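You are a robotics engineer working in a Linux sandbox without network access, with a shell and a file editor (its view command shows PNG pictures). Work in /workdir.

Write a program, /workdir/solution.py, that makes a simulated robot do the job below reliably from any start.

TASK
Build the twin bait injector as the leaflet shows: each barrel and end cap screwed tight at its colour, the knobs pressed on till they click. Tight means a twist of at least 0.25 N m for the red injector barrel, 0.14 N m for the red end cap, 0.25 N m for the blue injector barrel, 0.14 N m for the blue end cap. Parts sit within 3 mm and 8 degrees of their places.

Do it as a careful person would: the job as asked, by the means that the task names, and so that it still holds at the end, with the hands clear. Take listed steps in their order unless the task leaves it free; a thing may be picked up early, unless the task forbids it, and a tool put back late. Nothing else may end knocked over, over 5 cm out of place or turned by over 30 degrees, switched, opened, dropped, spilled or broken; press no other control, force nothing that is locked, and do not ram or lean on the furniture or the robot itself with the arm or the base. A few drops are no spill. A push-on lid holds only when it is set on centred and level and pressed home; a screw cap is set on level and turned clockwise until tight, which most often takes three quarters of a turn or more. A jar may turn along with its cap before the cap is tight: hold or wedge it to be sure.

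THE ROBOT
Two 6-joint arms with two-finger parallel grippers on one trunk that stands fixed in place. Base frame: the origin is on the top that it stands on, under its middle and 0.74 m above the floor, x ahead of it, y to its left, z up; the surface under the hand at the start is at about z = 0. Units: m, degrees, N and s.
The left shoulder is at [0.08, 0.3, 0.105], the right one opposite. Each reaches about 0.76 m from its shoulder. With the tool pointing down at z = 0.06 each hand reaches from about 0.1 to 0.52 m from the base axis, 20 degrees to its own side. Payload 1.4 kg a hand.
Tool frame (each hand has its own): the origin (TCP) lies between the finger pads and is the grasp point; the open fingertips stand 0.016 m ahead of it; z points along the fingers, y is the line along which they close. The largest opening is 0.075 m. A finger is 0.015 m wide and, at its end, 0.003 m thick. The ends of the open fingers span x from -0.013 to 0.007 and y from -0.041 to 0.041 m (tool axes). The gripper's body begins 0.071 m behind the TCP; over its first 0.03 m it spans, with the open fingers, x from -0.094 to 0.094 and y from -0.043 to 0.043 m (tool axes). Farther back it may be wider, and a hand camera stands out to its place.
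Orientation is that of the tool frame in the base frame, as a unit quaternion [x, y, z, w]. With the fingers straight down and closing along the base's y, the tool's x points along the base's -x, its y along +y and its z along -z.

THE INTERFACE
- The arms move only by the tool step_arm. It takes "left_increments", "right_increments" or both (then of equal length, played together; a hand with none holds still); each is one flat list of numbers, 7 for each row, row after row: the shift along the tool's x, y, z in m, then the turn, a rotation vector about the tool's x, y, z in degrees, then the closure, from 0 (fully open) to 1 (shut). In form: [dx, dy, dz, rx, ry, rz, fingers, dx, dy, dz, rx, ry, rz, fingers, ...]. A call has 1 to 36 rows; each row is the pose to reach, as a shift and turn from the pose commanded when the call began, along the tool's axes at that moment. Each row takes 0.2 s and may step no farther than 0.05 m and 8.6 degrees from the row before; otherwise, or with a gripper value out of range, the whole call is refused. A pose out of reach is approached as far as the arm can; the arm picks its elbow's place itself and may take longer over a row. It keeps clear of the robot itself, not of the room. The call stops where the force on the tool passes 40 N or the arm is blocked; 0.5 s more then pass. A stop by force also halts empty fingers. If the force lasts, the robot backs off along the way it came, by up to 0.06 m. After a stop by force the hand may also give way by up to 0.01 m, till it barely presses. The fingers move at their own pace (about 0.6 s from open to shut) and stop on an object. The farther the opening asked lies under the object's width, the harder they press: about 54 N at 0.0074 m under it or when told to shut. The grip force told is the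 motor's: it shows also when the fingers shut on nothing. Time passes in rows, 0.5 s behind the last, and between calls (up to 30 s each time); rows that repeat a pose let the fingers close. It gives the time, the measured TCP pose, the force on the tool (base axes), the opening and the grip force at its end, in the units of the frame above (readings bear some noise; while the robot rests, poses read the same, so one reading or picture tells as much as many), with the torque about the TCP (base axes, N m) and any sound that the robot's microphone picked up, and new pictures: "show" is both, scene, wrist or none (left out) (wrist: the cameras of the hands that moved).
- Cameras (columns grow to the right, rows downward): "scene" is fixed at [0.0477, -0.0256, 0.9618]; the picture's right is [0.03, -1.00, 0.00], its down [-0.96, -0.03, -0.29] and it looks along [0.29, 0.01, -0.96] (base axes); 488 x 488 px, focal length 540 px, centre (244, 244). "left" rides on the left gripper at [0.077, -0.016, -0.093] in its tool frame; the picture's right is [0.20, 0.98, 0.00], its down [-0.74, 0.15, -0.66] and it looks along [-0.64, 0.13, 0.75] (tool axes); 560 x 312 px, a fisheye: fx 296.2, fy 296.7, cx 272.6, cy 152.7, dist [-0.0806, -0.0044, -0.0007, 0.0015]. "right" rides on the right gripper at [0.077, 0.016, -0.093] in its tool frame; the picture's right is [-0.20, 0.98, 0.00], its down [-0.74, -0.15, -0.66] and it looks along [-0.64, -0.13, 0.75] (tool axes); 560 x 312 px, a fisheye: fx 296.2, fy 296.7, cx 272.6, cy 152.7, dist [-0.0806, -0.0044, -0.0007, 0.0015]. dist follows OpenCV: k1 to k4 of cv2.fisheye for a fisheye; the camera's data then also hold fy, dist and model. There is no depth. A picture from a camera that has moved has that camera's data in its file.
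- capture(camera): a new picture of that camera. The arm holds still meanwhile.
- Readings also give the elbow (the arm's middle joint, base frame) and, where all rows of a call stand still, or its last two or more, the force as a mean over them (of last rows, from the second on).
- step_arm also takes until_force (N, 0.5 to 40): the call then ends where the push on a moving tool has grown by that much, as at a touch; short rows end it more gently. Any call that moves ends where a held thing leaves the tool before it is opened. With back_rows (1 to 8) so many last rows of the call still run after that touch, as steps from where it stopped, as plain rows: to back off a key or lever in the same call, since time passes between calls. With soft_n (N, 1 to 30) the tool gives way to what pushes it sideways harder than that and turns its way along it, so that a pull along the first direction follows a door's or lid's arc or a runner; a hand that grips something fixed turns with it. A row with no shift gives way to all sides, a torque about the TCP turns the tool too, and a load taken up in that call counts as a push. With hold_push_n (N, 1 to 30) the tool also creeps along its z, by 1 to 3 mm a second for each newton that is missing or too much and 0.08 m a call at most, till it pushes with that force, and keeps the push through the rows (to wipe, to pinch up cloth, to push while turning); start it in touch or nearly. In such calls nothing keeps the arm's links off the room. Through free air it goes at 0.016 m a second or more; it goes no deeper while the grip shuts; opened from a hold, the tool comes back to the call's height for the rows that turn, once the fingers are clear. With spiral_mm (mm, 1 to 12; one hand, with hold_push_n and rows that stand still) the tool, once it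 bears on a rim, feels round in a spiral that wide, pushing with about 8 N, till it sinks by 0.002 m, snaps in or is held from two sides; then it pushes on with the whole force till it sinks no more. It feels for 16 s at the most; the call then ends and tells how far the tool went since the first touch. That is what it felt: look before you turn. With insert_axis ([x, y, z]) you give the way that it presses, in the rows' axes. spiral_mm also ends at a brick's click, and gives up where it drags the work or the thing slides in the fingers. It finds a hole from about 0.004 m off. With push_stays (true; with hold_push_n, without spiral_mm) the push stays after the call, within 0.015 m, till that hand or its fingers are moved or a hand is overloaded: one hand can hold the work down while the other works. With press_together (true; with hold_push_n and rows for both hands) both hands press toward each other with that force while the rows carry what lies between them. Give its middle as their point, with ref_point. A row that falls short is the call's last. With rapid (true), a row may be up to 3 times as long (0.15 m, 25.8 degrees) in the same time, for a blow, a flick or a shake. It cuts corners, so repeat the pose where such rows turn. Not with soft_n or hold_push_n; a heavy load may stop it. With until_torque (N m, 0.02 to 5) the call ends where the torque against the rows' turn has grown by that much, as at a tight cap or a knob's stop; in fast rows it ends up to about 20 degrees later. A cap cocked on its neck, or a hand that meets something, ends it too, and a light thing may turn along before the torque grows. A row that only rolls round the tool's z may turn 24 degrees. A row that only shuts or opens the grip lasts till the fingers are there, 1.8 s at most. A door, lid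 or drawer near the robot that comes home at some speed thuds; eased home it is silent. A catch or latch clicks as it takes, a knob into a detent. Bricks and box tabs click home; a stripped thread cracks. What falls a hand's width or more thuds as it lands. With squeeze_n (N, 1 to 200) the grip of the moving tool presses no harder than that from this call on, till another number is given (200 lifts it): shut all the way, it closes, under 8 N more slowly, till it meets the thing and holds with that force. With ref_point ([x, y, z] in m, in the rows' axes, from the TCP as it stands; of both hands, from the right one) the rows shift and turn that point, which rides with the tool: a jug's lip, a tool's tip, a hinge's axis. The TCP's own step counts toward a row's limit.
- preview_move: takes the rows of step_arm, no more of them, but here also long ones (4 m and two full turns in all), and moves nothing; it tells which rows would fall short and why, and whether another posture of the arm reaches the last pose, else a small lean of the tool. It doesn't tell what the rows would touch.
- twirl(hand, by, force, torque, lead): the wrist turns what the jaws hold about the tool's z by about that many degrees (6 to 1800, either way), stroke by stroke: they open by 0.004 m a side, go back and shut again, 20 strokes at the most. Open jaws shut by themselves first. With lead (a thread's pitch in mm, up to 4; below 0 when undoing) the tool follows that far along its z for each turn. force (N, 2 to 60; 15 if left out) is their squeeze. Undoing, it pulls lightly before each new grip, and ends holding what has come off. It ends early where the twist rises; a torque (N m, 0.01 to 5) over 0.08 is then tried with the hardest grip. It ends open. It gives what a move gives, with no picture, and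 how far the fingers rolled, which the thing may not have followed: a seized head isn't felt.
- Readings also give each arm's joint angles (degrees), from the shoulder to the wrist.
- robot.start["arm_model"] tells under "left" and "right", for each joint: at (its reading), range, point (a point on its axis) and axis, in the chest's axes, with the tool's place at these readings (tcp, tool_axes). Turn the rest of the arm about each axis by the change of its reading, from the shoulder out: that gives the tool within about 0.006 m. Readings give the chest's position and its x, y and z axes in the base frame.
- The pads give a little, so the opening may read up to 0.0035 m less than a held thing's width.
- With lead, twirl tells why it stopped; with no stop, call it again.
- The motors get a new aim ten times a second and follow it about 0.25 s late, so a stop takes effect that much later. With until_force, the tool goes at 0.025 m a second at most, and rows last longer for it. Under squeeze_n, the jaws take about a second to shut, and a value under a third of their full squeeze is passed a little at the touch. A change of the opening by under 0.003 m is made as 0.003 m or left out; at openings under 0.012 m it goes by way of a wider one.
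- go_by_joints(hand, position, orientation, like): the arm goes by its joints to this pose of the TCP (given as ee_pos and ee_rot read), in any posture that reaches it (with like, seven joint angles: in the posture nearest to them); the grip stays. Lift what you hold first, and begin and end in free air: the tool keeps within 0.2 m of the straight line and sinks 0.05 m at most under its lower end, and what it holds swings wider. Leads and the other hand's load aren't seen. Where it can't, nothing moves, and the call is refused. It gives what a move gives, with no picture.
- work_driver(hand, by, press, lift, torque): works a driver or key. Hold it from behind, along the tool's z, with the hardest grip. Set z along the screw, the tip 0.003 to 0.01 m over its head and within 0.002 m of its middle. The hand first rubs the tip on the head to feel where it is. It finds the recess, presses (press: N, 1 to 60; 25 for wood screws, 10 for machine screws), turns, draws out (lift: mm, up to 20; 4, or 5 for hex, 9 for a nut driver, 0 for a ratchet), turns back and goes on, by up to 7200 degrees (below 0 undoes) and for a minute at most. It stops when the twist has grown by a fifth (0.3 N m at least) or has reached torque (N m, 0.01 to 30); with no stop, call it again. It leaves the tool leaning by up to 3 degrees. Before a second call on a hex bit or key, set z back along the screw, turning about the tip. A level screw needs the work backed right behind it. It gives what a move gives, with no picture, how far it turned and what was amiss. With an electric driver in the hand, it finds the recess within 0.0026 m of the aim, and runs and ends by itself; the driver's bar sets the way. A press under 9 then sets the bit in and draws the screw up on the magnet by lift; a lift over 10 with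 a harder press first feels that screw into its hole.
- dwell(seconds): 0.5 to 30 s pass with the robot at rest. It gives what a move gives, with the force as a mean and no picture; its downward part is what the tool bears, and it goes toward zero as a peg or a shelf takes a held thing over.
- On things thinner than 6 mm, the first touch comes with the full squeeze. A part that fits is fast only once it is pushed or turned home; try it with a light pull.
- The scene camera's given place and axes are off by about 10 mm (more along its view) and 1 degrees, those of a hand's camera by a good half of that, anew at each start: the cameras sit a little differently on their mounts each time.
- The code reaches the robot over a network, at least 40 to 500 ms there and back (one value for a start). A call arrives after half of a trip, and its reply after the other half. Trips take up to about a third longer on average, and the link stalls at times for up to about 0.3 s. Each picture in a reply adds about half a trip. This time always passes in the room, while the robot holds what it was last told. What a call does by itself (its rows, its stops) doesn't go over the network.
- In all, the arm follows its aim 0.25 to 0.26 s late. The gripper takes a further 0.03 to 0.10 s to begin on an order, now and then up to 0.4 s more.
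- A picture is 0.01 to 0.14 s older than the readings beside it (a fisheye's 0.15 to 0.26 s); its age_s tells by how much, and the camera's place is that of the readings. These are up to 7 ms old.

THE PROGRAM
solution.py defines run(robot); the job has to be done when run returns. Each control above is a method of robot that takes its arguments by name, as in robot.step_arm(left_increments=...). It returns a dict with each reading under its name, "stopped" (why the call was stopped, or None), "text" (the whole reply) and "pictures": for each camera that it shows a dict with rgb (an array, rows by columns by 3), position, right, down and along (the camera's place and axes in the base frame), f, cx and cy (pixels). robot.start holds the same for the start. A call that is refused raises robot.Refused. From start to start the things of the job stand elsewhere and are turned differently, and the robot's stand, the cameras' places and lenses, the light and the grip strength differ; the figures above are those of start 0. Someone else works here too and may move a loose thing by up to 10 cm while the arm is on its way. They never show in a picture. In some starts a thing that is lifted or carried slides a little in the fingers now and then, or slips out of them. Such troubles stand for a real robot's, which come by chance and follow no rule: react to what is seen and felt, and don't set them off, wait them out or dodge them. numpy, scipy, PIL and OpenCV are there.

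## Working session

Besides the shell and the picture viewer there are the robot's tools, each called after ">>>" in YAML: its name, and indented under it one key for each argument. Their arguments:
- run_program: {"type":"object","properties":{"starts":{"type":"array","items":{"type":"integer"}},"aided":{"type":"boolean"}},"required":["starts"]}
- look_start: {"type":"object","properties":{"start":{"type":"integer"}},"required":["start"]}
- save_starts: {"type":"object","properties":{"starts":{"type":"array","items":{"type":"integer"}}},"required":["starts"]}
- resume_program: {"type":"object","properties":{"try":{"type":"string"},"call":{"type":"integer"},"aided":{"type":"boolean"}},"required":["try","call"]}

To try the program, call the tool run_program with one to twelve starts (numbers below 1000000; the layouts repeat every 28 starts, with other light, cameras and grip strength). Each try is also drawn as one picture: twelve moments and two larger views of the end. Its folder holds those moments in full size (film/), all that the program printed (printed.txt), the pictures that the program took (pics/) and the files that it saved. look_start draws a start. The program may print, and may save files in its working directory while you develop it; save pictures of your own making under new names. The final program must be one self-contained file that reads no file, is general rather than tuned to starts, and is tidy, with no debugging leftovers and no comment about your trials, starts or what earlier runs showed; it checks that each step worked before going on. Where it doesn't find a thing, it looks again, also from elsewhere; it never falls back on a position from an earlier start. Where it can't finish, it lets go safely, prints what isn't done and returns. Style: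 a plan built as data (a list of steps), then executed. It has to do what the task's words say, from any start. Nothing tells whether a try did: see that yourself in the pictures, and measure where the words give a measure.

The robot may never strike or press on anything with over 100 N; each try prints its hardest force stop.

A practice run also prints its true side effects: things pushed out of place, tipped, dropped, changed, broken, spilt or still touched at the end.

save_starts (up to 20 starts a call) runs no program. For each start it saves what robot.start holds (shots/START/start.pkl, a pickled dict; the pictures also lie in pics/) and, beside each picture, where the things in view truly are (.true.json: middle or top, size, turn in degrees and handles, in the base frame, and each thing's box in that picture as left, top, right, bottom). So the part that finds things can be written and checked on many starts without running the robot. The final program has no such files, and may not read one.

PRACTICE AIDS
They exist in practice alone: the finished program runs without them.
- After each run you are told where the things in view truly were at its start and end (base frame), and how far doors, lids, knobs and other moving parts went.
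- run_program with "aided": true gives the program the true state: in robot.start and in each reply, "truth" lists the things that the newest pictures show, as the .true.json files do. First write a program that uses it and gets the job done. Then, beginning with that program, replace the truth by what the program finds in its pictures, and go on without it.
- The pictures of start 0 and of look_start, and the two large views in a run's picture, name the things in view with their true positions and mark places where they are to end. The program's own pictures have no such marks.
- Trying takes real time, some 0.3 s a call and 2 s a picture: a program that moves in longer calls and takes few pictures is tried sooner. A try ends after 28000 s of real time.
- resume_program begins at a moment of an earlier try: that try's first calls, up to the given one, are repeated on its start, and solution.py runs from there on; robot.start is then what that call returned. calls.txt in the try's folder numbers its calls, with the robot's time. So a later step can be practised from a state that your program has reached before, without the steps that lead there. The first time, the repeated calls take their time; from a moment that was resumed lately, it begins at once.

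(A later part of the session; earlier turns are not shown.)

```bash
cd /workdir && cat src/a_geo.py src/b_shapes.py
```

```text
"""Builds the twin bait injector with two arms, guided by the two hand cameras.

Lengths are in millimetres, angles in degrees, poses are 4 x 4 matrices.
"""
import cv2
import numpy as np
from scipy.spatial import ConvexHull
from scipy.spatial.transform import Rotation


class Failure(Exception):
    """A try at a step did not work."""


class NoWay(Failure):
    """A move could not be planned; nothing has moved."""


# ---------------------------------------------------------------- poses

UP = np.array([0.0, 0.0, 1.0])


def shift(x=0.0, y=0.0, z=0.0):
    x, y, z = np.broadcast_arrays(x, y, z)
    pose = np.tile(np.eye(4), x.shape + (1, 1))
    pose[..., 0, 3], pose[..., 1, 3], pose[..., 2, 3] = x, y, z
    return pose


def turn(axis, angle):
    angle = np.radians(angle)
    pose = np.tile(np.eye(4), np.shape(angle) + (1, 1))
    i, j = (axis + 1) % 3, (axis + 2) % 3
    pose[..., i, i] = pose[..., j, j] = np.cos(angle)
    pose[..., j, i], pose[..., i, j] = np.sin(angle), -np.sin(angle)
    return pose


def rx(angle):
    return turn(0, angle)


def ry(angle):
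    return turn(1, angle)


def rz(angle):
    return turn(2, angle)


def frame(axes, origin):
    pose = np.eye(4)
    pose[:3, :3], pose[:3, 3] = axes, origin
    return pose


def twist(vector):
    """The pose with this shift and rotation vector."""
    vector = np.asarray(vector, float)
    flat = vector.reshape(-1, 6)
    pose = shift(*flat[:, :3].T)
    pose[:, :3, :3] = Rotation.from_rotvec(np.radians(flat[:, 3:])).as_matrix()
    return pose.reshape(vector.shape[:-1] + (4, 4))


def untwist(pose):
    flat = pose.reshape(-1, 4, 4)
    spin = np.degrees(Rotation.from_matrix(flat[:, :3, :3]).as_rotvec())
    return np.hstack([flat[:, :3, 3], spin]).reshape(pose.shape[:-2] + (6,))


def inv(pose):
    return np.linalg.inv(pose)


def apply(pose, points):
    points = np.asarray(points, float)
    if points.ndim == 1:
        return pose[..., :3, :3] @ points + pose[..., :3, 3]
    return points @ np.swapaxes(pose[..., :3, :3], -1, -2) + pose[..., None, :3, 3]


def norm(vector):
    return np.linalg.norm(vector, axis=-1)


def unit(vector):
    return vector / (norm(vector)[..., None] + 1e-12)


def angle_between(a, b):
    return np.degrees(np.arccos(np.clip(np.sum(unit(a) * unit(b), -1), -1, 1)))


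def turning(a, b):
    """The least turn that takes one direction to another."""
    return twist([0, 0, 0, *unit(np.cross(a, b)) * angle_between(a, b)])


def about(point, spin):
    return shift(*point) @ spin @ shift(*-point)


def heading(vector):
    return np.degrees(np.arctan2(vector[..., 1], vector[..., 0]))


def wrap(angle):
    return (angle + 180) % 360 - 180


# ---------------------------------------------------------------- arm geometry

SIDES = {"left": 1, "right": -1}
DOWN = ry(180)
LOWER = np.array([-140, -88, 2, -88, -88, -118.0])
UPPER = np.array([140, 118, 175, 88, 88, 118.0])
JOINT_AXES = (2, 1, 1, 1, 0, 2)
FLANGE_TO_TOOL = shift(-44, 0, -166.3) @ DOWN


def chain(side, q):
    """The frames of the six joints and of the tool."""
    q = np.moveaxis(np.asarray(q, float), -1, 0)
    steps = [shift(60, 300 * side, 105) @ rz(q[0]), shift(x=20) @ ry(q[1]), shift(z=264) @ ry(q[2] - 90),
             shift(245, 0, 60) @ ry(q[3] - 90), shift(z=-74) @ rx(q[4]), rz(q[5]), FLANGE_TO_TOOL]
    frames = steps[:1]
    for step in steps[1:]:
        frames.append(frames[-1] @ step)
    return frames


def forward(side, q):
    return chain(side, q)[-1]


def inverse(side, tool):
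    """Joint angles for a tool pose; NaN where the arm is too short."""
    flange = tool @ inv(FLANGE_TO_TOOL)
    wrist = flange[..., :3, 3] - [60, 300 * side, 105]
    swing = heading(wrist)
    local = rz(-swing) @ flange
    pitch = np.arctan2(local[..., 0, 2], local[..., 2, 2])
    lean = -np.arcsin(np.clip(local[..., 1, 2], -1, 1))
    roll = np.arctan2(local[..., 1, 0], local[..., 1, 1])
    out = norm(wrist[..., :2]) - 20 + 74 * np.sin(pitch)
    up = wrist[..., 2] + 74 * np.cos(pitch)
    upper, fore = 264.0, np.hypot(245, 60)
    cosine = (out ** 2 + up ** 2 - upper ** 2 - fore ** 2) / (2 * upper * fore)
    bend = np.arccos(np.where(np.abs(cosine) < 1, cosine, np.nan))
    shoulder = np.arctan2(out, up) - np.arctan2(fore * np.sin(bend), upper + fore * np.cos(bend))
    elbow = bend + np.arctan2(60, 245)
    angles = np.degrees([shoulder, elbow, pitch + np.pi - shoulder - elbow, lean, roll])
    return np.stack([swing, *angles], -1)


def joint_room(q):
    """How far the joints are from their nearest limit."""
    return np.nan_to_num(np.minimum(q - LOWER, UPPER - q), nan=-90).min(-1)


def joint_torques(side, q, point, force, torque=(0, 0, 0)):
    """What a load at a point amounts to at each joint, in N m."""
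    frames = chain(side, q)
    return np.stack([np.sum((np.cross(point - f[..., :3, 3], force) / 1000 + torque) * f[..., :3, axis], -1)
                     for f, axis in zip(frames, JOINT_AXES)], -1)


def weight_torques(side, q):
    """Roughly what the arm's own weight puts on each joint, in N m."""
    frames = chain(side, q)
    masses = [(1, (0, 0, 132), 1.3), (2, (122, 0, 30), 1.0), (3, (0, 0, -74), 0.45), (5, (0, 0, -60), 0.9)]
    return sum(joint_torques(side, q, apply(frames[link], place), -9.8 * mass * UP) * (np.arange(6) <= link)
               for link, place, mass in masses)


# ---------------------------------------------------------------- shapes


def circle(radius, z, x=0.0, y=0.0):
    count = 48 if radius > 10 else 32 if radius > 4 else 16
    angle = np.arange(count) * 2 * np.pi / count
    radius = radius / np.sqrt(np.cos(np.pi / count))
    return np.stack([x + radius * np.cos(angle), y + radius * np.sin(angle), np.full(count, float(z))], 1)


def rectangle(x0, x1, y0, y1, z):
    return np.array([[x0, y0, z], [x1, y0, z], [x1, y1, z], [x0, y1, z]], float)


def box(x0, x1, y0, y1, z0, z1):
    return np.vstack([rectangle(x0, x1, y0, y1, z0), rectangle(x0, x1, y0, y1, z1)])


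def lathe(*profile, x=0.0, y=0.0):
    """A convex body of revolution from (radius, height) pairs."""
    widest = max(radius for radius, _ in profile)
    return np.vstack([circle(widest, z) * [radius / widest, radius / widest, 1] for radius, z in profile]) + [x, y, 0]


def cylinder(radius, z0, z1, x=0.0, y=0.0):
    return lathe((radius, z0), (radius, z1), x=x, y=y)


def along(a, b, spacing):
    count = max(1, round(norm(b - a) / spacing))
    return a + (b - a) * ((np.arange(count) + 0.5) / count)[:, None]


class Shape:
    """Convex solids, and the edges by which a camera knows them.

    Loops are further edges on a top (+1) or bottom (-1) face, such as the rim of a hole or a
    painted patch, each with the colour that it encloses if that is a dependable one.
    """

    def __init__(self, solids, colour=None, loops=(), edged=None, spacing=3.0):
        self.solids, self.colour = solids, colour
        self.corners = np.vstack(solids)
        self.centre = (self.corners.min(0) + self.corners.max(0)) / 2
        self.radius = norm(self.corners - self.centre).max()
        hulls = [ConvexHull(solid) for solid in solids]
        planes = [np.unique(hull.equations.round(5), axis=0) for hull in hulls]
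        self.planes = np.vstack(planes)
        self.triangles = np.vstack([hull.points[hull.simplices] for hull in hulls])
        self.first_plane = np.cumsum([0] + [len(p) for p in planes[:-1]])
        edges = []
        for hull in hulls[:edged]:
            for face, others in enumerate(hull.neighbors):
                for corner, other in enumerate(others):
                    one, two = hull.equations[face, :3], hull.equations[other, :3]
                    if other > face and one @ two < 0.9999:
                        a, b = hull.points[np.delete(hull.simplices[face], corner)]
                        edges.append((a, b, one, two, one + two, one @ two < 0.9, ""))
        for loop, facing, inside in loops:
            for a, b in zip(loop, np.roll(loop, -1, 0)):
                edges.append((a, b, facing * UP, facing * UP, np.cross(b - a, UP), True, inside))
        samples = [(point, unit(b - a), one, two, unit(out), sharp, inside)
                   for a, b, one, two, out, sharp, inside in edges for point in along(a, b, spacing)]
        if samples:
            self.points, self.tangents, self.one, self.two, self.outward, self.sharp, self.inside = (
                np.array(column) for column in zip(*samples))

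    def distance(self, points):
        """No more than the distance of the points from the shape; below zero inside it."""
        heights = points @ self.planes[:, :3].T + self.planes[:, 3]
        return np.maximum.reduceat(heights, self.first_plane, axis=-1).min(-1)

    def hides(self, points, eye, grow=0.0, start=0.0):
        """Whether the lines from the points to the eye pass through the shape."""
        height = points @ self.planes[:, :3].T + self.planes[:, 3] - grow
        slope = (eye - points) @ self.planes[:, :3].T
        crossing = -height / np.where(np.abs(slope) < 1e-9, 1e-9, slope)
        enter = np.maximum.reduceat(np.where(slope < -1e-9, crossing, -np.inf), self.first_plane, axis=1)
        leave = np.minimum.reduceat(np.where(slope < -1e-9, np.inf, crossing), self.first_plane, axis=1)
        return (np.maximum(enter, start) < np.minimum(leave, 1)).any(1)


BOSS_X, BOSS_TOP, BODY_TOP, BOARD_TOP = 34.25, 48.0, 33.2, 12.0

BLOCK = Shape(
    [box(-80, 80, -49.9, 49.9, 0, 9.6), box(-58.5, 58.5, -24.25, 24.25, 0, BODY_TOP), box(-6, 6, -44, 0, 14, 27),
     cylinder(12, 30, BOSS_TOP, x=-BOSS_X), cylinder(12, 30, BOSS_TOP, x=BOSS_X)],
    "grey",
    [(rectangle(-80, 80, -49.9, 49.9, 9.6), 1, "off table"), (rectangle(-58.5, 58.5, -24.25, 24.25, BODY_TOP), 1, ""),
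     (rectangle(-57.8, -27.85, -46.3, -30.4, 10.7), 1, "red patch"),
     (rectangle(27.85, 57.8, -46.3, -30.4, 10.7), 1, "blue patch"),
     (circle(6.15, BOSS_TOP, x=-BOSS_X), 1, ""), (circle(6.15, BOSS_TOP, x=BOSS_X), 1, "")],
    edged=0, spacing=4.0)


def board_shape(side):
    """A parts board with its pegs, sockets and rests."""
    inner, outer = 38 * side, -38 * side
    fittings = [(17, 19, inner, 88), (9, 24, inner, -35), (3, 18, inner, 26),
                (11.5, 24, outer, 88), (16, 18, outer, 26), (15, 21, outer, -35), (11, 25, outer, -35)]
    return Shape([box(-75, 75, -117.5, 117.5, 0, BOARD_TOP), box(-45, 45, -100, -84, 0, 20)]
                 + [cylinder(radius, 0, top, x, y) for radius, top, x, y in fittings], "off table",
                 [(rectangle(-75, 75, -117.5, 117.5, BOARD_TOP), 1, "off table")], edged=0, spacing=6.0)


SLAB = Shape([box(-75, 75, -117.5, 117.5, 0, BOARD_TOP)], edged=0)


def sockets_shape(side):
    return Shape([cylinder(17, 12, 19, 38 * side, 88), cylinder(9, 12, 24, 38 * side, -35)], "black", edged=0)


BLOCK_MARKS = [Shape([box(-6, 6, -44, -24, 14, 27)], "brass", edged=0),
               Shape([box(-58, -28, -46, -30, 9, 11)], "red", edged=0), Shape([box(28, 58, -46, -30, 9, 11)], "blue", edged=0)]
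SOCKETS = {name: sockets_shape(side) for name, side in SIDES.items()}
CARD = np.array([(0, 210, 0), (0, -210, 0), (150, -210, 280), (150, 210, 280)], float)
LEAFLET = Shape([np.vstack([CARD, CARD[:2] + [205, 0, 0]])], "off table", [(CARD, 1, "off table")], edged=0, spacing=10.0)
MAST = Shape([cylinder(60, 0, 600), box(-20, 120, 240, 360, 0, 150), box(-20, 120, -360, -240, 0, 150)], edged=0)


def barrel_shape(colour):
    return Shape([cylinder(16.35, 0, 85), cylinder(19.2, 29.6, 41.7)], colour,
                 [(circle(13, 85), 1, ""), (circle(14.6, 0), -1, "")])


def cap_shape(colour):
    return Shape([cylinder(20.8, 0.4, 16)], colour, [(circle(6.5, 16), 1, ""), (circle(17.5, 0.4), -1, "")])


INSERT = Shape([cylinder(8.9, 11, 18.9), lathe((3.9, 0), (4.9, 1.1), (4.9, 12))], "brass",
               [(circle(2.25, 19), 1, "")], spacing=2.0)
RING = Shape([cylinder(18, 0.4, 4)], "orange", [(circle(12.9, 4), 1, ""), (circle(12.9, 0.4), -1, "")])
ROD = Shape([cylinder(12.5, 0, 12), cylinder(5.9, 11, 91.8), cylinder(2.95, 91, 109.5)], "pale")
KNOB = Shape([lathe((7, 0), (12, 5), (12, 17), (8, 21))], "black", [(circle(4, 0), -1, "")], spacing=2.0)
BRACE = Shape([np.vstack([cylinder(22, 0, 8, x=x) for x in (-34, 34)])], "dark",
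              [(circle(17.15, z, x=x), facing, "") for x in (-34, 34) for z, facing in ((8, 1), (0, -1))])
LINK = Shape([box(-46, 46, -9.9, 9.9, 0, 8)], "pale",
             [(circle(3.8, z, x=x), facing, "") for x in (-34, 34) for z, facing in ((8, 1), (0, -1))])

# The finger on the tool's +y side with the jaws shut: its outline as the camera sees it, and its two halves.
FINGER_OUTLINE = np.array([(-53.2, 2.75, -38.2), (-25.65, 0.7, -8), (-5.14, -0.02, 14.87), (5.71, 0.28, 15.61),
                           (6.45, 2.83, 15.89), (6.71, 7.62, -12.11), (6.75, 23.4, -50)])
FINGER_TIP = np.array([(-5.2, 0, 15.5), (6.4, 0, 15.9), (-5.2, 2.9, 15.5), (6.5, 2.9, 15.9),
                       (-29.5, 0.7, -12), (6.7, 0.3, -12), (-29.5, 7.6, -12), (6.7, 7.6, -12)])
FINGER_ROOT = np.vstack([FINGER_TIP[4:], [(-60, 3.3, -45.7), (-60, 22, -45.7), (6.8, 23.4, -50),
                                          (-93, 4, -62), (-93, 27, -62), (-93, 4, -72), (-93, 27, -72),
                                          (6.8, 3, -72), (6.8, 27, -72)]])
FINGERS = {side: Shape([FINGER_TIP * [1, side, 1], FINGER_ROOT * [1, side, 1]], edged=0) for side in (1, -1)}


def fingers_at(tool, opening):
    return [(shape, tool @ shift(y=side * opening / 2)) for side, shape in FINGERS.items()]


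def gripper_body(side):
    """The gripper without its fingers, with its camera and that camera's stalk, a little oversize."""
    return [box(-96, 9, -47, 47, -103, -69), cylinder(34, -200, -100, x=-44),
            box(68, 108, -18 * side - 20, -18 * side + 20, -127, -86),
            np.vstack([box(-15, -10, -14, 14, -150, -118), box(75, 80, -18 * side - 10, -18 * side + 10, -125, -100)])]


def thinned(points, spacing):
    return points[np.unique((points / spacing).round(), axis=0, return_index=True)[1]]


def skin(solids, spacing):
    """Points on the surfaces of convex solids."""
    points = []
    for solid in solids:
        hull = ConvexHull(solid)
        points += [solid[hull.vertices]]
        for a, b, c in solid[hull.simplices]:
            count = int(np.ceil(2 * max(norm(b - a), norm(c - a), norm(c - b)) / spacing))
            u, v = np.indices((count + 1, count + 1)).reshape(2, -1, 1) / count
            points.append((a + u * (b - a) + v * (c - a))[(u + v)[:, 0] <= 1])
    return thinned(np.vstack(points), spacing)


FINGER_SKIN = np.vstack([FINGER_TIP, skin([FINGER_TIP], 3.5), FINGER_ROOT, skin([FINGER_ROOT], 9)])
BODY_SKIN = {side: skin(gripper_body(side), 13) for side in (1, -1)}
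LINK_SKINS = {2: skin([box(20, 245, -36, 36, 20, 96)], 30), 3: skin([box(-42, 80, -42, 42, -112, 36)], 25)}
```

```bash
cd /workdir && cat src/g_arm.py src/f_room.py
```

```text
# ---------------------------------------------------------------- moving an arm

OPEN = 75.0
STIFFNESS = np.radians([80, 80, 80, 10, 10, 10])
HIGH_POSTURES = np.array([[0, 85, 60], [-20, 100, 60], [15, 60, 70], [-25, 90, 30], [10, 70, 30]], float)


class Arm:
    """One arm, commanded by its joint angles.

    The joints are soft and have friction, so the aim that the motors hold is tracked apart from
    the reading q, and runs ahead of the wanted path by the lag that the friction causes.
    """

    def __init__(self, robot, name, calibration):
        self.robot, self.name, self.side, self.calibration = robot, name, SIDES[name], calibration
        self.read(robot.start)
        self.aim, self.opening = self.q.copy(), OPEN
        self.lag = {1: FRICTION.copy(), -1: FRICTION.copy()}
        self.held = self.grip = self.gains = None
        self.tracked = False

    def read(self, reply):
        """Takes the joint angles from a reply, sharpened by the finer readings of tool and elbow."""
        told = {key: np.array(reply[f"{self.name}_{key}"]) for key in ("joint angles", "ee_pos", "ee_rot", "elbow")}
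        q = (told["joint angles"][[0, 1, 3, 4, 5, 6]] - [0, 0, 0, 0, 90, 0]) * [-self.side, 1, 1, 1, self.side, self.side]
        tool = frame(Rotation.from_quat(told["ee_rot"]).as_matrix(), told["ee_pos"] * 1000)
        frames = chain(self.side, q + 0.01 * np.vstack([np.zeros(6), np.eye(6)]))
        misfit = np.hstack([untwist(inv(tool) @ frames[-1]) / [0.12, 0.12, 0.12, 0.06, 0.06, 0.06],
                            (frames[2][:, :3, 3] - told["elbow"] * 1000) / 0.15])
        slope = (misfit[1:] - misfit[0]) / 0.01
        self.q = q - np.linalg.solve(slope @ slope.T + np.eye(6) / 0.05 ** 2, slope @ misfit[0])
        self.width = reply[f"{self.name}_gripper_width"] * 1000
        self.reply = reply

    @property
    def tool(self):
        return self.calibration.tool(self.name, self.q, self.aim - self.q)

    def joints(self, tool):
        return self.calibration.joints(self.name, tool)

    def play(self, aims, **options):
        """Sends joint aims, a fifth of a second apart; steps that are too long are split."""
        rows, last = [], self.aim
        for aim in aims:
            step = untwist(inv(forward(self.side, last)) @ forward(self.side, aim))
            count = int(max(norm(step[:3]) / 44, norm(step[3:]) / 8, np.abs(aim - last).max() / 12)) + 1
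            rows += [last + (aim - last) * (k + 1) / count for k in range(count)]
            last = aim
        for first in range(0, len(rows), 36):
            batch = np.array(rows[first:first + 36])
            steps = untwist(inv(forward(self.side, self.aim)) @ forward(self.side, batch)) / [1000, 1000, 1000, 1, 1, 1]
            increments = np.column_stack([steps, np.full(len(batch), 1 - self.opening / OPEN)])
            self.read(self.robot.step_arm(**{f"{self.name}_increments": increments.ravel().tolist()}, **options))
            self.aim = batch[-1]
            if self.reply["stopped"]:
                self.aim, self.tracked = self.q.copy(), False
                raise Failure(f"the {self.name} arm was stopped: {self.reply['stopped']}")

    def retrack(self):
        """Makes the motors' aim known again by a short move in free air."""
        tool = forward(self.side, self.aim)
        self.read(self.robot.go_by_joints(hand=self.name, position=(tool[:3, 3] / 1000).tolist(),
                                          orientation=Rotation.from_matrix(tool[:3, :3]).as_quat().tolist()))
        self.tracked = True

    def jaws(self, opening, squeeze=None):
        self.opening = float(np.clip(opening, 0, OPEN))
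        self.play([self.aim] * 2, **({"squeeze_n": squeeze} if squeeze else {}))

    def loading(self, q, force, torque=(0, 0, 0), point=(0, 0, 8)):
        """The extra aim that makes the arm exert a torque, and a force at a point of the tool's frame."""
        q = q + self.calibration.joint_error(self.name, q, 0.0, self.calibration.state)
        point = apply(forward(self.side, q), point)
        return joint_torques(self.side, q, point, np.asarray(force, float), np.asarray(torque, float)) / STIFFNESS

    def lead(self, path):
        """The aims that drag the joints along a path against their friction, and each joint's last sense."""
        aims, reached, sense = [], self.q.copy(), np.zeros(6)
        for q, ahead in zip(path, list(path[1:]) + [path[-1]]):
            moving = np.abs(ahead - reached) > 0.09
            sense = np.where(moving, np.sign(ahead - reached), sense)
            reached = np.where(moving, ahead, reached)
            aims.append(q + sense * np.where(sense > 0, self.lag[1], self.lag[-1]))
        return aims, sense

    def follow(self, path, rest=4, free=True, upward=0.0):
        """Moves through joint readings, with a force upward, and comes to rest; in free air it learns the joints' lag."""
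        if not len(path) or not np.all(joint_room(np.array(path)) > 0):
            raise NoWay(f"out of the {self.name} arm's reach")
        start = self.q
        aims, sense = self.lead(path)
        aims = list(aims + self.loading(np.array(path), np.multiply.outer(upward, UP)))
        self.play(aims + aims[-1:] * rest)
        if free and rest >= 4 and self.tracked:
            for sign, lag in self.lag.items():
                seen = np.clip(sign * (self.aim - self.q), 0.3 * FRICTION, 1.8 * FRICTION)
                lag += 0.4 * (seen - lag) * ((sense == sign) & (sign * (self.q - start) > 0.4))

    def line(self, tool, step=8.0):
        """Joint readings along the straight line to a tool pose, slower toward its end."""
        start = self.tool
        spin = untwist(inv(start) @ tool)[3:]
        count = int(max(norm(tool[:3, 3] - start[:3, 3]) / step, norm(spin) * 1.6 / step)) + 2
        share = np.sin(np.linspace(0, 1.35, count + 1)[1:, None]) / np.sin(1.35)
        poses = start @ twist(share * [0, 0, 0, *spin])
        poses[:, :3, 3] += share * (tool[:3, 3] - start[:3, 3])
        return self.joints(poses)

    def glide(self, tool, step=8.0, rest=4, free=True):
        self.follow(self.line(tool, step), rest, free)

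    def settle(self, tool, step=8.0, within=0.5, tries=3):
        """Glides to a pose, and again while the readings show it off by more than `within` sideways."""
        for _ in range(tries):
            self.glide(tool, step)
            error = (self.tool - tool)[:3] @ [0, 0, 15, 1]
            log("  settle", error, self.aim - self.q)
            if norm(error * [1, 1, 0.5]) < within:
                break

    def raised(self, tool, rise):
        """The pose so much higher, leaning outward as far as the arm needs to reach it."""
        outward = rz(heading(tool[:3, 3] - [60, 300 * self.side, 0]))
        pivot = shift(*tool[:3, 3]) @ outward
        poses = shift(z=rise) @ pivot @ ry(-np.arange(0, 60, 2.0)) @ inv(pivot) @ tool
        room = joint_room(self.joints(poses))
        return poses[np.argmax(np.minimum(room, 2.5))]

    def rise(self, height, step=10.0, rest=0):
        """Goes straight up to a height of the tool, leaning outward where it has to."""
        tool = self.tool
        rises = np.linspace(0, height - tool[2, 3], int(max(height - tool[2, 3], 0) / step) + 3)[1:]
        if rises[-1] > 1:
            path = self.joints(np.array([self.raised(tool, rise) for rise in rises]))
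            self.follow(path[np.cumprod(joint_room(path) > 0) > 0], rest)

    def cloud(self, opening=None):
        """Points on the hand and on what it holds, in the tool's frame."""
        points = hand_cloud(self.side, self.width if opening is None else opening)
        return np.vstack([points, apply(self.grip, self.held.kind.skin)]) if self.held else points

    def room(self, q, cloud, obstacles, headroom):
        """The sideways room of hand and arm at each of these joint readings."""
        hand = obstacles.clearance(apply(self.calibration.tool(self.name, q), cloud), headroom)
        return np.minimum(hand, obstacles.clearance(link_cloud(self.side, q), 10))

    def route(self, goal, obstacles):
        """Joint readings that lead to the goal through free air, by way of raised postures if need be."""
        def high(q, posture, share):
            return q + share * (np.array([q[0], *posture, q[4] / 2, q[5]]) - q)

        cloud, ends = self.cloud(), np.array([self.q, goal])
        routes = [[]] + [[high(ends.mean(0), posture, share)] for posture in HIGH_POSTURES for share in (0.3, 0.6, 1)]
        routes += [[high(ends[0], posture, first), high(ends[1], posture, second)] for posture in HIGH_POSTURES
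                   for first in (0.3, 0.6, 1) for second in (0.3, 0.6, 1)]
        paths = sorted((self.paced([ends[0], *vias, ends[1]]) for vias in routes), key=len)
        for headroom, margin in ((22, 16), (12, 11), (6, 7), (3, 4)):
            for path in paths:
                dense = np.concatenate([np.linspace(a, b, 3)[1:] for a, b in zip([self.q, *path], path)])
                places = forward(self.side, dense)[:, :3, 3]
                out = np.minimum(*(norm(places - places[k]) + 2 * norm(dense - dense[k]) for k in (0, -1)))
                care = ramp(out, 10, 70)
                room = self.room(dense, cloud, obstacles, (headroom * care)[:, None])
                if np.all(room >= margin * care - 0.5) and np.all(joint_room(dense) > -1):
                    return path
        raise NoWay(f"no free way for the {self.name} arm")

    def paced(self, vias):
        """Rows through the via points that start and end gently."""
        fine = np.concatenate([np.linspace(a, b, 21)[1:] for a, b in zip(vias, vias[1:])])
        fine = np.vstack([vias[0], fine])
        poses = forward(self.side, fine)
        steps = untwist(inv(poses[:-1]) @ poses[1:])
        effort = np.max([norm(steps[:, :3]) / 40, norm(steps[:, 3:]) / 7.4, np.abs(np.diff(fine, axis=0)).max(1) / 10], 0)
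        effort = np.concatenate([[0], np.cumsum(effort + 1e-6)])
        pace = np.ones(int(effort[-1] + 2.5))
        pace[0], pace[-2:] = 0.5, (0.6, 0.25)
        marks = np.cumsum(pace) / pace.sum() * effort[-1]
        return np.column_stack([np.interp(marks, effort, column) for column in fine.T])

    def travel(self, goal, obstacles, rest=4):
        path = self.route(goal, obstacles)
        self.follow(np.clip(path, LOWER + 0.01, UPPER - 0.01), rest)

    def picture(self):
        picture = self.robot.capture(camera=self.name)["pictures"][self.name]
        return Shot(picture, self.name, self.aim, self.width, np.ones(3) if self.gains is None else self.gains)


# ---------------------------------------------------------------- keeping clear


class Obstacles:
    """A height map of the table top, widened by each of several margins."""
    MARGINS = (0, 1, 2, 4, 7, 11, 16)

    def __init__(self, things, clutter, widened=True):
        heights = clutter.copy()
        for shape, pose in things:
            for solid in shape.solids:
                self.draw(heights, apply(pose, solid) - [*CORNER, 0])
        self.maps = [heights]
        for step in np.diff(self.MARGINS) if widened else ():
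            disc = norm(np.moveaxis(np.indices((2 * step + 1,) * 2), 0, -1) - step) < step + 0.3
            self.maps.append(cv2.dilate(self.maps[-1], disc.astype(np.uint8)))

    def draw(self, heights, corners):
        low = np.clip(corners[:, :2].min(0).astype(int), 0, EXTENT - 1)
        high = np.clip(corners[:, :2].max(0).astype(int) + 2, 1, EXTENT)
        patch = heights[low[0]:high[0], low[1]:high[1]]
        cells = np.argwhere(np.ones(patch.shape)) + low
        outline = ConvexHull(corners[:, :2]).equations
        inside = (cells @ outline[:, :2].T + outline[:, 2]).max(1) < 0.3
        roofs = np.unique(ConvexHull(corners).equations.round(4), axis=0)
        roofs = roofs[roofs[:, 2] > 0.02]
        top = (-(cells @ roofs[:, :2].T + roofs[:, 3] - 0.4) / roofs[:, 2]).min(1)
        np.maximum(patch, (np.minimum(top, corners[:, 2].max()) * inside).reshape(patch.shape), out=patch)

    def cells(self, points):
        x, y = (np.clip(points[..., axis] - CORNER[axis] + 0.5, 0, EXTENT[axis] - 1).astype(np.int32)
                for axis in (0, 1))
        return x * EXTENT[1] + y

    def height(self, points, margin=0):
        return self.maps[self.MARGINS.index(margin)].ravel()[self.cells(points)]

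    def clearance(self, clouds, headroom):
        """The sideways room of each cloud of points, when lowered by the headroom; -1 where it has none."""
        cells, z = self.cells(clouds).ravel(), (clouds[..., 2] - headroom).ravel()
        room, close = np.full(len(clouds), float(self.MARGINS[-1])), np.arange(len(cells))
        for heights, less in zip(self.maps[::-1], self.MARGINS[-2::-1] + (-1,)):
            close = close[z[close] < heights.ravel()[cells[close]]]
            room[close // clouds.shape[1]] = less
        return room


def hand_cloud(side, opening):
    jaw = FINGER_SKIN + [0, opening / 2, 0]
    return np.vstack([jaw, jaw * [1, -1, 1], BODY_SKIN[side]])


def link_cloud(side, q):
    frames = chain(side, q)
    return np.concatenate([apply(frames[link], points) for link, points in LINK_SKINS.items()], -2)
```

```bash
cd /workdir && cat src/c_vision.py src/d_calib.py src/e_find.py
```

```text
# ---------------------------------------------------------------- pictures

MOUNTS = {name: frame(np.array([[0.2029 * side, -0.7385, -0.6430], [0.9792, 0.1530 * side, 0.1333 * side],
                                [0.0, -0.6567, 0.7542]]), (77.5, -16.05 * side, -93.9))
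          for name, side in SIDES.items()}
TABLE_GREEN = np.array([0.308, 0.378, 0.314])


def ramp(value, zero, one):
    return np.clip((value - zero) / (one - zero), 0, 1)


def sample(image, uv, smooth=cv2.INTER_LINEAR):
    """The image's values at these pixel positions."""
    flat = np.asarray(uv, np.float32).reshape(-1, 2)
    padded = np.zeros((-(-len(flat) // 1024) * 1024 or 1024, 2), np.float32)
    padded[:len(flat)] = flat
    values = cv2.remap(image, padded.reshape(-1, 1024, 2), None, smooth, borderMode=cv2.BORDER_REPLICATE)
    return values.reshape((-1,) + image.shape[2:])[:len(flat)].reshape(uv.shape[:-1] + image.shape[2:])


def table_cast(rgb):
    """The gains that give the table its usual green, or None if little of it shows."""
    pixels = rgb[::4, ::4].reshape(-1, 3).astype(float)
    share = pixels / (pixels.sum(1, keepdims=True) + 1)
    table = (share[:, 1] - share[:, [0, 2]].mean(1) > 0.05) & (share[:, 2] > 0.25) & (pixels[:, 1] > 60)
    return TABLE_GREEN / np.median(share[table], 0) if table.mean() > 0.15 else None


class Shot:
    """A hand camera's picture, with the state of the arm that took it."""

    def __init__(self, picture, name, aim, opening, gains):
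        self.name, self.opening = name, opening
        self.rgb = (picture["rgb"] * gains).astype(np.float32)
        self.focal, self.middle = np.array([picture["f"], picture["fy"]]), np.array([picture["cx"], picture["cy"]])
        self.distortion = np.array(picture["dist"], float)
        told = frame(np.transpose([picture[k] for k in ("right", "down", "along")]), np.array(picture["position"]) * 1000)
        self.q = inverse(SIDES[name], told @ inv(MOUNTS[name]))
        self.strain = aim - self.q
        self.tool = self.camera = self.mask = None
        self.layers, self.floors = {}, {}

    def settle(self, tool, camera):
        self.tool, self.camera, self.floors = tool, camera, {}

    def project(self, points):
        """Pixel positions of points given in the camera's frame."""
        off_axis = np.hypot(points[..., 0], points[..., 1]) + 1e-9
        angle = np.minimum(np.arctan2(off_axis, points[..., 2]), 1.5)
        square = angle * angle
        k1, k2, k3, k4 = self.distortion
        scale = angle * (1 + square * (k1 + square * (k2 + square * (k3 + square * k4)))) / off_axis
        return points[..., :2] * scale[..., None] * self.focal + self.middle

    def pixels(self, points):
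        return self.project(apply(inv(self.camera), points))

    def in_frame(self, uv):
        """Clear of the picture's border, its dark corners and the gripper's body."""
        return (uv[..., 1] > 3) & (uv[..., 1] < 268) & (norm(uv - self.middle) < 268)

    def layer(self, name):
        """How much each pixel looks like this colour, from 0 to 1."""
        if name not in self.layers:
            self.layers[name] = self.likeness(name).astype(np.float32)
        return self.layers[name]

    def silhouette(self, things):
        image = np.zeros(self.rgb.shape[:2], np.uint8)
        for shape, pose in things:
            corners = apply(pose, shape.triangles.reshape(-1, 3)).reshape(-1, 3, 1, 3)
            shares = np.arange(0, 1, 0.125 if shape.radius > 45 else 1)[:, None]
            outlines = self.pixels((corners + (np.roll(corners, -1, 1) - corners) * shares).reshape(len(corners), -1, 3))
            for outline in outlines[self.in_frame(outlines).any(1)].round().astype(np.int32):
                cv2.fillPoly(image, [outline], 1)
        return image

    def without(self, mask, things):
        """The mask with the things blanked out."""
        return cv2.erode((mask * (1 - self.silhouette(things))).astype(np.uint8), np.ones((5, 5))).astype(np.float32)

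    def ignore(self, things=()):
        """Leaves the fingers and these things out of the search for colours."""
        if "clear" not in self.layers:
            pixels = np.moveaxis(np.indices(self.rgb.shape[:2])[::-1], 0, -1)
            self.layers["clear"] = self.without(self.in_frame(pixels), fingers_at(self.tool, self.opening))
        self.mask = self.without(self.layers["clear"], things) if things else self.layers["clear"]

    def likeness(self, name):
        if "hsv" not in self.layers:
            self.layers["hsv"] = cv2.cvtColor(cv2.GaussianBlur(self.rgb, (0, 0), 0.7) + 2, cv2.COLOR_RGB2HSV)
        hue, saturation, value = np.moveaxis(self.layers["hsv"], -1, 0)

        def near(wanted, width, soft):
            return ramp(np.abs(wrap(hue - wanted)), width + soft, width)

        if name == "table":
            return near(135, 32, 14) * ramp(saturation, 0.11, 0.19)
        if name == "off table":
            return 1 - self.layer("table")
        if name == "wood":
            return near(34, 12, 14) * ramp(saturation, 0.22, 0.34) * ramp(saturation, 0.76, 0.66)
        if name == "brass":
            return np.maximum(near(52, 13, 5) * ramp(saturation, 0.52, 0.64),
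                              near(55, 9, 5) * ramp(saturation, 0.25, 0.4) * ramp(value, 170, 210))
        if name == "orange":
            return near(18, 5, 5) * ramp(saturation, 0.52, 0.66)
        if name == "red":
            return near(358, 9, 7) * ramp(saturation, 0.3, 0.55)
        if name == "blue":
            return near(228, 14, 7) * ramp(saturation, 0.3, 0.55)
        if name == "red patch":
            return near(357, 14, 12) * ramp(saturation, 0.25, 0.5)
        if name == "blue patch":
            return near(220, 16, 14) * ramp(saturation, 0.25, 0.5)
        if name == "paper":
            return ramp(saturation, 0.26, 0.18) * ramp(value, 70, 100)
        plain = ramp(saturation, 0.24, 0.13)
        if name in ("black", "dark"):
            brightest = 80 if name == "black" else 110
            return np.maximum(plain * ramp(value, brightest + 25, brightest),
                              near(35, 30, 30) * ramp(saturation, 0.65, 0.55) * ramp(value, 62, 45))
        return plain * ramp(value, 55, 85)

    def visible_edges(self, shape, view, others):
        """The shape's edge samples in sight, and which of them border on the background."""
        eye = inv(view)[:3, 3]
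        sight = eye - shape.points
        one, two = np.sum(shape.one * sight, 1) > 0, np.sum(shape.two * sight, 1) > 0
        chosen = np.flatnonzero((one != two) | (one & two & shape.sharp))
        chosen = chosen[self.in_frame(self.project(apply(view, shape.points[chosen])))]
        chosen = chosen[~shape.hides(shape.points[chosen], eye, grow=-0.15)]
        for other, other_view in others:
            local = inv(other_view) @ view
            middle = apply(other_view, other.centre)
            rays = unit(apply(view, shape.points[chosen]))
            close = np.flatnonzero(norm(np.cross(rays, middle)) < other.radius + 2)
            if len(close):
                hidden = other.hides(apply(local, shape.points[chosen[close]]), apply(local, eye), grow=0.8, start=0.012)
                chosen = np.delete(chosen, close[hidden])
        outline = one[chosen] != two[chosen]
        beside = shape.points[chosen[outline]] + 1.0 * shape.outward[chosen[outline]]
        outline[outline] = ~shape.hides(beside, eye, start=-np.inf)
        return chosen, outline

    def edges(self, shape, view, reach, others):
        """Seeks the shape's edges within reach pixels of where the view (camera from shape) puts them.

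        Gives how each sample moves across its edge with a twist of the shape, how far off its edge
        lies, and how many were sought. A long reach goes by colour, a short one by contrast.
        """
        chosen, outline = self.visible_edges(shape, view, others)
        colours = np.where(outline, shape.colour, shape.inside[chosen])
        if reach > 3:
            chosen, colours = chosen[colours != ""], colours[colours != ""]
        points = shape.points[chosen]
        uv = self.project(apply(view, points))
        moves = np.stack([self.project(apply(view, points + 0.01 * axis)) - uv for axis in np.eye(3)], 2) / 0.01
        tangent = unit(np.einsum("nij,nj->ni", moves, shape.tangents[chosen]))
        normal = tangent[:, ::-1] * [1, -1]
        slope = np.einsum("ni,nij->nj", normal, moves)
        sign = np.where(np.sum(slope * shape.outward[chosen], 1) < 0, -1, 1)[:, None]
        normal, slope = normal * sign, slope * sign
        steps = np.arange(-reach - 1.5, reach + 1.6, 0.5)
        lines = (uv[:, None, None] + steps[:, None] * normal[:, None, None]
                 + np.array([-1, 0, 1])[:, None, None] * tangent[:, None, None])
        if reach > 3:
            profile = np.zeros(lines.shape[::2])
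            for colour in set(colours):
                profile[colours == colour] = sample(self.layer(colour), lines[colours == colour]).mean(1)
            contrast = 40 * (profile[:, :-4] - profile[:, 4:])
            steps = steps[2:-2]
        else:
            profile = sample(self.rgb, lines, cv2.INTER_CUBIC).mean(1)
            contrast = norm(profile[:, 2:] - profile[:, :-2])
            steps = steps[1:-1]
        offset, strength = best_peaks(contrast, steps, reach)
        found = strength > 7
        rows = np.hstack([slope, np.radians(np.cross(points, slope))])
        return rows[found], offset[found], len(chosen)


def best_peaks(contrast, steps, reach):
    """The strongest peak of each profile, nearer ones preferred, to a fraction of a step."""
    before, here, after = contrast[:, :-2], contrast[:, 1:-1], contrast[:, 2:]
    merit = ((here >= before) & (here > after)) * here * np.exp(-0.8 * (steps[1:-1] / reach) ** 2)
    row, best = np.arange(len(contrast)), merit.argmax(1)
    before, here, after = before[row, best], here[row, best], after[row, best]
    offset = steps[1:-1][best] + np.clip(0.25 * (before - after) / np.minimum(before - 2 * here + after, -1e-6), -0.5, 0.5)
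    return offset, np.where(merit[row, best] > 0, here, 0)


def robust_step(groups, prior, away, reach):
    """The change of the unknowns that best fits groups of (rows, offsets), and the information on them.

    The prior is an information matrix; the unknowns now stand `away` from its mean.
    """
    step, information = np.zeros(len(prior)), prior
    for scale in (reach / 2, reach / 4, reach / 6 + 0.1, reach / 8 + 0.15):
        information, pull = prior.copy(), -prior @ away
        for rows, offsets in groups:
            weight = 1 / (1 + ((rows @ step - offsets) / scale) ** 2) / (1 + len(offsets) / 40)
            weight /= (0.25 + reach / 12) ** 2
            information += (rows.T * weight) @ rows
            pull += rows.T @ (weight * offsets)
        step = np.linalg.solve(information, pull)
    return step, information


# ---------------------------------------------------------------- calibration

FRICTION = np.array([0.3, 0.85, 0.8, 0.7, 0.62, 0.52])
LANDMARKS = {"block": BLOCK, "left board": board_shape(1), "right board": board_shape(-1)}


class Calibration:
    """One joint estimate of the arms' errors and of where the block and the boards stand.

    An arm's errors are its joints' offsets, their sag under weight and their play, its base's
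    place and its camera's mount. Every picture that shows a landmark refines them.
    """
    ARM_MEAN = np.ravel([[0, 0.5, 0, 0, 0, 0], [0, 0.01, 0.1, 0.6, 1.1, 0], [-0.17, -0.06, -0.03, -0.05, -0.03, -0.07],
                         [0, 0, 0, 0, -0.7, 0], [0, 0, 0, 0, 0, 0]])
    ARM_SIGMA = np.ravel([[1.3, 1.3, 1.3, 2.5, 2.5, 2.5], [0.001, 0.03, 0.05, 0.3, 0.4, 0.3], [0.05] * 6,
                          [3, 3, 3, 0.4, 0.5, 0.1], [4, 4, 6, 0.4, 0.4, 0.4]])
    WOBBLE = np.array([0.3, 0.3, 0.3, 0.08, 0.08, 0.08])

    def __init__(self):
        sizes = {"left": 30, "right": 30, **{name: 3 for name in LANDMARKS}}
        ends = np.cumsum(list(sizes.values()))
        self.index = {name: np.arange(end - size, end) for (name, size), end in zip(sizes.items(), ends)}
        self.state, self.covariance = np.zeros(ends[-1]), np.eye(ends[-1])
        for name in SIDES:
            self.reset(name, self.ARM_MEAN, self.ARM_SIGMA)
        self.known = set()

    def reset(self, name, mean, sigma):
        index = self.index[name]
        self.state[index] = mean
        self.covariance[index], self.covariance[:, index] = 0, 0
        self.covariance[index, index] = np.square(sigma)

    def loosen(self, name, sigma):
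        self.covariance[self.index[name], self.index[name]] += np.square(sigma)

    def set_landmark(self, name, x, y, yaw, sigma):
        self.reset(name, (x, y, yaw), sigma)
        self.known.add(name)

    def pose_of(self, name):
        """A landmark's x, y and yaw."""
        return self.state[self.index[name]]

    def landmark(self, name, state=None):
        x, y, yaw = (self.state if state is None else state)[..., self.index[name]].T
        return shift(x, y) @ rz(yaw)

    def joint_error(self, name, q, strain, state):
        errors = state[..., self.index[name]]
        return (errors[..., :6] + errors[..., 6:12] * weight_torques(SIDES[name], q)
                + errors[..., 12:18] * np.clip(strain / FRICTION, -1, 1))

    def base(self, name, state):
        shoulder = shift(60, 300 * SIDES[name])
        return shoulder @ twist(state[..., self.index[name][18:24]]) @ inv(shoulder)

    def tool(self, name, q, strain=0.0, state=None):
        """Where the tool truly is at these joint readings."""
        state = self.state if state is None else state
        return self.base(name, state) @ forward(SIDES[name], q + self.joint_error(name, q, strain, state))

    def joints(self, name, tool):
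        """The joint readings at which the tool truly has this pose."""
        q = inverse(SIDES[name], inv(self.base(name, self.state)) @ tool)
        return q - self.joint_error(name, q, 0.0, self.state)

    def mount(self, name, state=None):
        return MOUNTS[name] @ twist((self.state if state is None else state)[..., self.index[name][24:]])

    def place(self, shot, state, wobble=np.zeros(6)):
        """The tool's and the camera's pose for a shot; the wobble is what the errors leave unexplained."""
        tool = self.tool(shot.name, shot.q, shot.strain, state) @ twist(wobble)
        return tool, tool @ self.mount(shot.name, state)

    def nearby(self, state):
        """The state itself, then the state with each entry nudged."""
        return state + 1e-3 * np.vstack([np.zeros(len(state)), np.eye(len(state))])

    def fit_fingers(self, shot):
        """Learns the camera's mount from the outline of the dark fingers before a bright background."""
        lines = [(FINGER_OUTLINE * [1, side, 1] + [0, side * shot.opening / 2, 0])[::side] for side in (1, -1)]
        samples = [(p, unit(b - a)) for line in lines for a, b in zip(line, line[1:]) for p in along(a, b, 2.5)]
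        points, tangents = (np.array(column) for column in zip(*samples))
        state, prior = self.state.copy(), np.linalg.inv(self.covariance)
        for reach in (30, 20, 10, 5, 3, 2):
            views = inv(self.mount(shot.name, self.nearby(state)))
            uv = shot.project(apply(views, points))
            normal = unit(shot.project(apply(views[0], points + 0.1 * tangents)) - uv[0])[:, ::-1] * [1, -1]
            steps = np.arange(-reach - 1, reach + 1.1, 0.5)
            profile = sample(shot.rgb, uv[0][:, None] + steps[:, None] * normal[:, None], cv2.INTER_CUBIC).mean(2)
            contrast = profile[:, 2:] - profile[:, :-2]
            if reach > 3:
                contrast *= 600 / (np.maximum(profile[:, :-2], 0) + 10) ** 1.5
            offset, strength = best_peaks(contrast, steps[1:-1], 2 * reach)
            found = (strength > 8) & shot.in_frame(uv[0])
            rows = np.sum((uv[1:] - uv[0]) * normal, 2).T / 1e-3
            step, information = robust_step([(rows[found], offset[found])], prior, state - self.state, reach)
            state += step
        support = np.sum(np.abs(offset[found]) < 1) / shot.in_frame(uv[0]).sum()
        if support > 0.6:
            self.state, self.covariance = state, np.linalg.inv(information)
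        return support

    def update(self, shots, things):
        """Fits the landmarks in the shots and settles the shots' poses.

        Things are (shape, pose) that may hide landmarks. Gives, for each landmark that is well in
        sight of a shot, the share of its edges that was found.
        """
        pairs, shares = [], {}
        for shot in shots:
            shot.settle(*self.place(shot, self.state))
            others = [(shape, inv(shot.camera) @ pose) for shape, pose in things + fingers_at(shot.tool, shot.opening)]
            for name in sorted(self.known):
                view = inv(shot.camera) @ self.landmark(name)
                if norm(view[:3, 3]) < 450 and len(shot.visible_edges(LANDMARKS[name], view, others)[0]) > 35:
                    pairs.append((shot, name, others))
        while pairs:
            unknowns, information, found = self.fit_landmarks(shots, pairs)
            shares.update({pair[:2]: share for pair, share in zip(pairs, found)})
            if min(found) > 0.55:
                count = len(self.state)
                self.state, self.covariance = unknowns[:count], np.linalg.inv(information)[:count, :count]
                for shot, wobble in zip(shots, unknowns[count:].reshape(-1, 6)):
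                    shot.settle(*self.place(shot, self.state, wobble))
                break
            pairs = [pair for pair, share in zip(pairs, found) if share > min(min(found) + 0.1, 0.55)]
        return shares

    def fit_landmarks(self, shots, pairs):
        count = len(self.state)
        mean = np.concatenate([self.state, np.zeros(6 * len(shots))])
        covariance = np.diag(np.concatenate([np.zeros(count), np.tile(self.WOBBLE ** 2, len(shots))]))
        covariance[:count, :count] = self.covariance
        unknowns, prior = mean.copy(), np.linalg.inv(covariance)

        def measure(shot, name, others, reach):
            columns = np.concatenate([np.arange(count), count + 6 * shots.index(shot) + np.arange(6)])
            states = self.nearby(unknowns[columns])
            views = inv(self.place(shot, states, states[:, count:])[1]) @ self.landmark(name, states)
            change = np.zeros((6, len(unknowns)))
            change[:, columns] = untwist(inv(views[0]) @ views[1:]).T / 1e-3
            rows, offsets, sought = shot.edges(LANDMARKS[name], views[0], reach, others)
            return rows @ change, offsets, sought

        rows = np.vstack([measure(*pair, 6)[0] for pair in pairs])
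        doubt = np.sqrt(np.percentile(np.sum(rows @ covariance * rows, 1), 90)) if len(rows) else 10
        for reach in [r for r in (30, 24, 18, 12, 8) if r < 4 * doubt] + [5, 3, 2, 1.5]:
            found = [measure(*pair, reach) for pair in pairs]
            step, information = robust_step([group[:2] for group in found], prior, unknowns - mean, reach)
            unknowns += step
        return unknowns, information, [np.sum(np.abs(offsets) < 0.7) / max(sought, 30) for _, offsets, sought in found]


# ---------------------------------------------------------------- finding things

CORNER, EXTENT, CELL = np.array([-40, -740]), np.array([780, 1480]), 4
GRID = CORNER + (np.moveaxis(np.indices(EXTENT // CELL), 0, -1) + 0.5) * CELL


def floor_views(shots, colour, z):
    """For each shot, how well it sees each place at height z, and how much that looks like a colour."""
    points = np.dstack([GRID, np.full(GRID.shape[:2], z)])
    for shot in shots:
        if z not in shot.floors:
            sight = unit(shot.camera[:3, 3] - points)
            shot.floors[z] = shot.pixels(points).astype(np.float32), np.maximum(sight[..., 2], 0).astype(np.float32) ** 3
        uv, steepness = shot.floors[z]
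        yield steepness * sample(shot.mask, uv), sample(shot.layer(colour), uv)


def floor_map(shots, colour, z):
    total, weights = 0.0, 1e-2
    for weight, likeness in floor_views(shots, colour, z):
        total, weights = total + weight * likeness, weights + weight
    return total / weights


def best_placement(shots, patches, allowed=True, yaws=range(0, 360, 6)):
    """Where a flat pattern of (colour, height, weight, outline, hole) fits best: score, x, y and yaw."""
    maps = {(colour, z): floor_map(shots, colour, z) for colour, z, *_ in patches}
    half = int(max(norm(outline[:, :2]).max() for _, _, _, outline, _ in patches) / CELL) + 2
    best = (-np.inf,)
    for yaw in yaws:
        score = 0.0
        for colour, z, weight, *outlines in patches:
            kernel = np.zeros((2 * half + 1,) * 2, np.float32)
            for outline, value in zip(outlines, (1, 0)):
                if outline is not None:
                    corners = (apply(rz(yaw), outline)[:, 1::-1] / CELL + half) * 16
                    cv2.fillConvexPoly(kernel, corners.round().astype(np.int32), value, shift=4)
            score = score + weight * cv2.filter2D(maps[colour, z], -1, kernel / kernel.sum())
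        score = np.where(allowed, score, -np.inf)
        cell = np.unravel_index(score.argmax(), score.shape)
        best = max(best, (score[cell], *GRID[cell], yaw))
    return best


def seek_block(shots, allowed):
    base = rectangle(-80, 80, -50, 50, 0)
    return best_placement(shots, [
        ("grey", 33, 0.25, rectangle(-56, 56, -22, 22, 0), None),
        ("table", 10, -0.5, base, None),
        ("red patch", 10, 0.25, rectangle(-56, -30, -45, -32, 0), None),
        ("blue patch", 10, 0.25, rectangle(30, 56, -45, -32, 0), None),
        ("table", 10, 0.25, rectangle(-100, 100, -70, 70, 0), base * 1.1)], allowed)


def seek_board(shots, allowed, side):
    top = rectangle(-75, 75, -117, 117, 0)
    return best_placement(shots, [
        ("wood", 10, 1.0, top, None),
        ("wood", 10, -1.0, rectangle(-95, 95, -137, 137, 0), top),
        ("orange", 22, 0.3, circle(22, 0, -38 * side, -35), None)], allowed & (GRID[..., 1] * side > 0))


def seek_leaflet(shots):
    patches = [("table", 10, 1.0, rectangle(-30, -5, -210, 210, 0), None)]
    for z in (10, 33, 90):
        depth = z * CARD[2, 0] / CARD[2, 2]
        face = rectangle(depth, depth + 12, -210, 210, 0)
        patches += [("table", z, -0.6, face, None), ("paper", z, 0.3, face, None),
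                    ("table", z, 0.2, rectangle(depth, depth + 12, -235, 235, 0), face)]
    _, x, y, yaw = best_placement(shots, patches, (GRID[..., 0] > 330) & (np.abs(GRID[..., 1]) < 350), range(-45, 46, 3))
    return fit_pose(LEAFLET, shift(x, y) @ rz(yaw), shots, [], (10, 10, 1, 0.2, 0.2, 3), (16, 10, 6, 4))[0]


def seek_clutter(shots, things):
    """A height map of whatever else covers the table."""
    views = list(floor_views(shots, "table", 10))
    seen = np.max([weight > 0.05 for weight, _ in views], 0)
    bare = np.max([(weight > 0.05) * likeness for weight, likeness in views], 0) > 0.6
    known = Obstacles(things, np.zeros(EXTENT, np.float32)).height(GRID, 11) > 0
    disc = cv2.getStructuringElement(cv2.MORPH_ELLIPSE, (15, 15))
    covered = cv2.morphologyEx((seen & ~bare & ~known).astype(np.uint8), cv2.MORPH_OPEN, disc)
    depth = cv2.distanceTransform(covered, cv2.DIST_L2, 5) * CELL
    return cv2.resize(np.minimum(covered * 15 + 2.5 * depth, 105).astype(np.float32), None, fx=CELL, fy=CELL)


def fit_pose(shape, pose, shots, others, sigma, reaches, axes=np.eye(3), slack=0.5):
    """Fits a shape's edges to the shots; gives its pose and the share of its edges that was found.

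    Sigma is the doubt about the given pose, along and about the axes; slack is that of the cameras' places.
    """
    pivot = frame(axes, apply(pose, shape.centre))
    doubts = np.concatenate([sigma, np.full(3 * len(shots), slack)])
    unknowns, prior = np.zeros(len(doubts)), np.diag(1 / doubts ** 2)
    seen_from = [(inv(shot.camera), others + fingers_at(shot.tool, shot.opening)) for shot in shots]
    seen_from = [(view, [(other, view @ place) for other, place in near]) for view, near in seen_from]
    groups, sought = [], 0
    for reach in reaches:
        poses = pivot @ twist(unknowns[:6] + 1e-3 * np.vstack([np.zeros(6), np.eye(6)])) @ inv(pivot) @ pose
        change = untwist(inv(poses[0]) @ poses[1:]).T / 1e-3
        groups, sought = [], 0
        for k, (shot, (view, near)) in enumerate(zip(shots, seen_from)):
            own = slice(6 + 3 * k, 9 + 3 * k)
            found, offsets, count = shot.edges(shape, view @ shift(*unknowns[own]) @ poses[0], reach, near)
            rows = np.zeros((len(found), len(unknowns)))
            rows[:, :6], rows[:, own] = found @ change, found[:, :3] @ poses[0, :3, :3].T
            groups.append((rows, offsets))
            sought += count
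        unknowns += robust_step(groups, prior, unknowns, reach)[0]
    share = sum(np.sum(np.abs(offsets) < 0.7) for _, offsets in groups) / max(sought, 12)
    return pivot @ twist(unknowns[:6]) @ inv(pivot) @ pose, share
```

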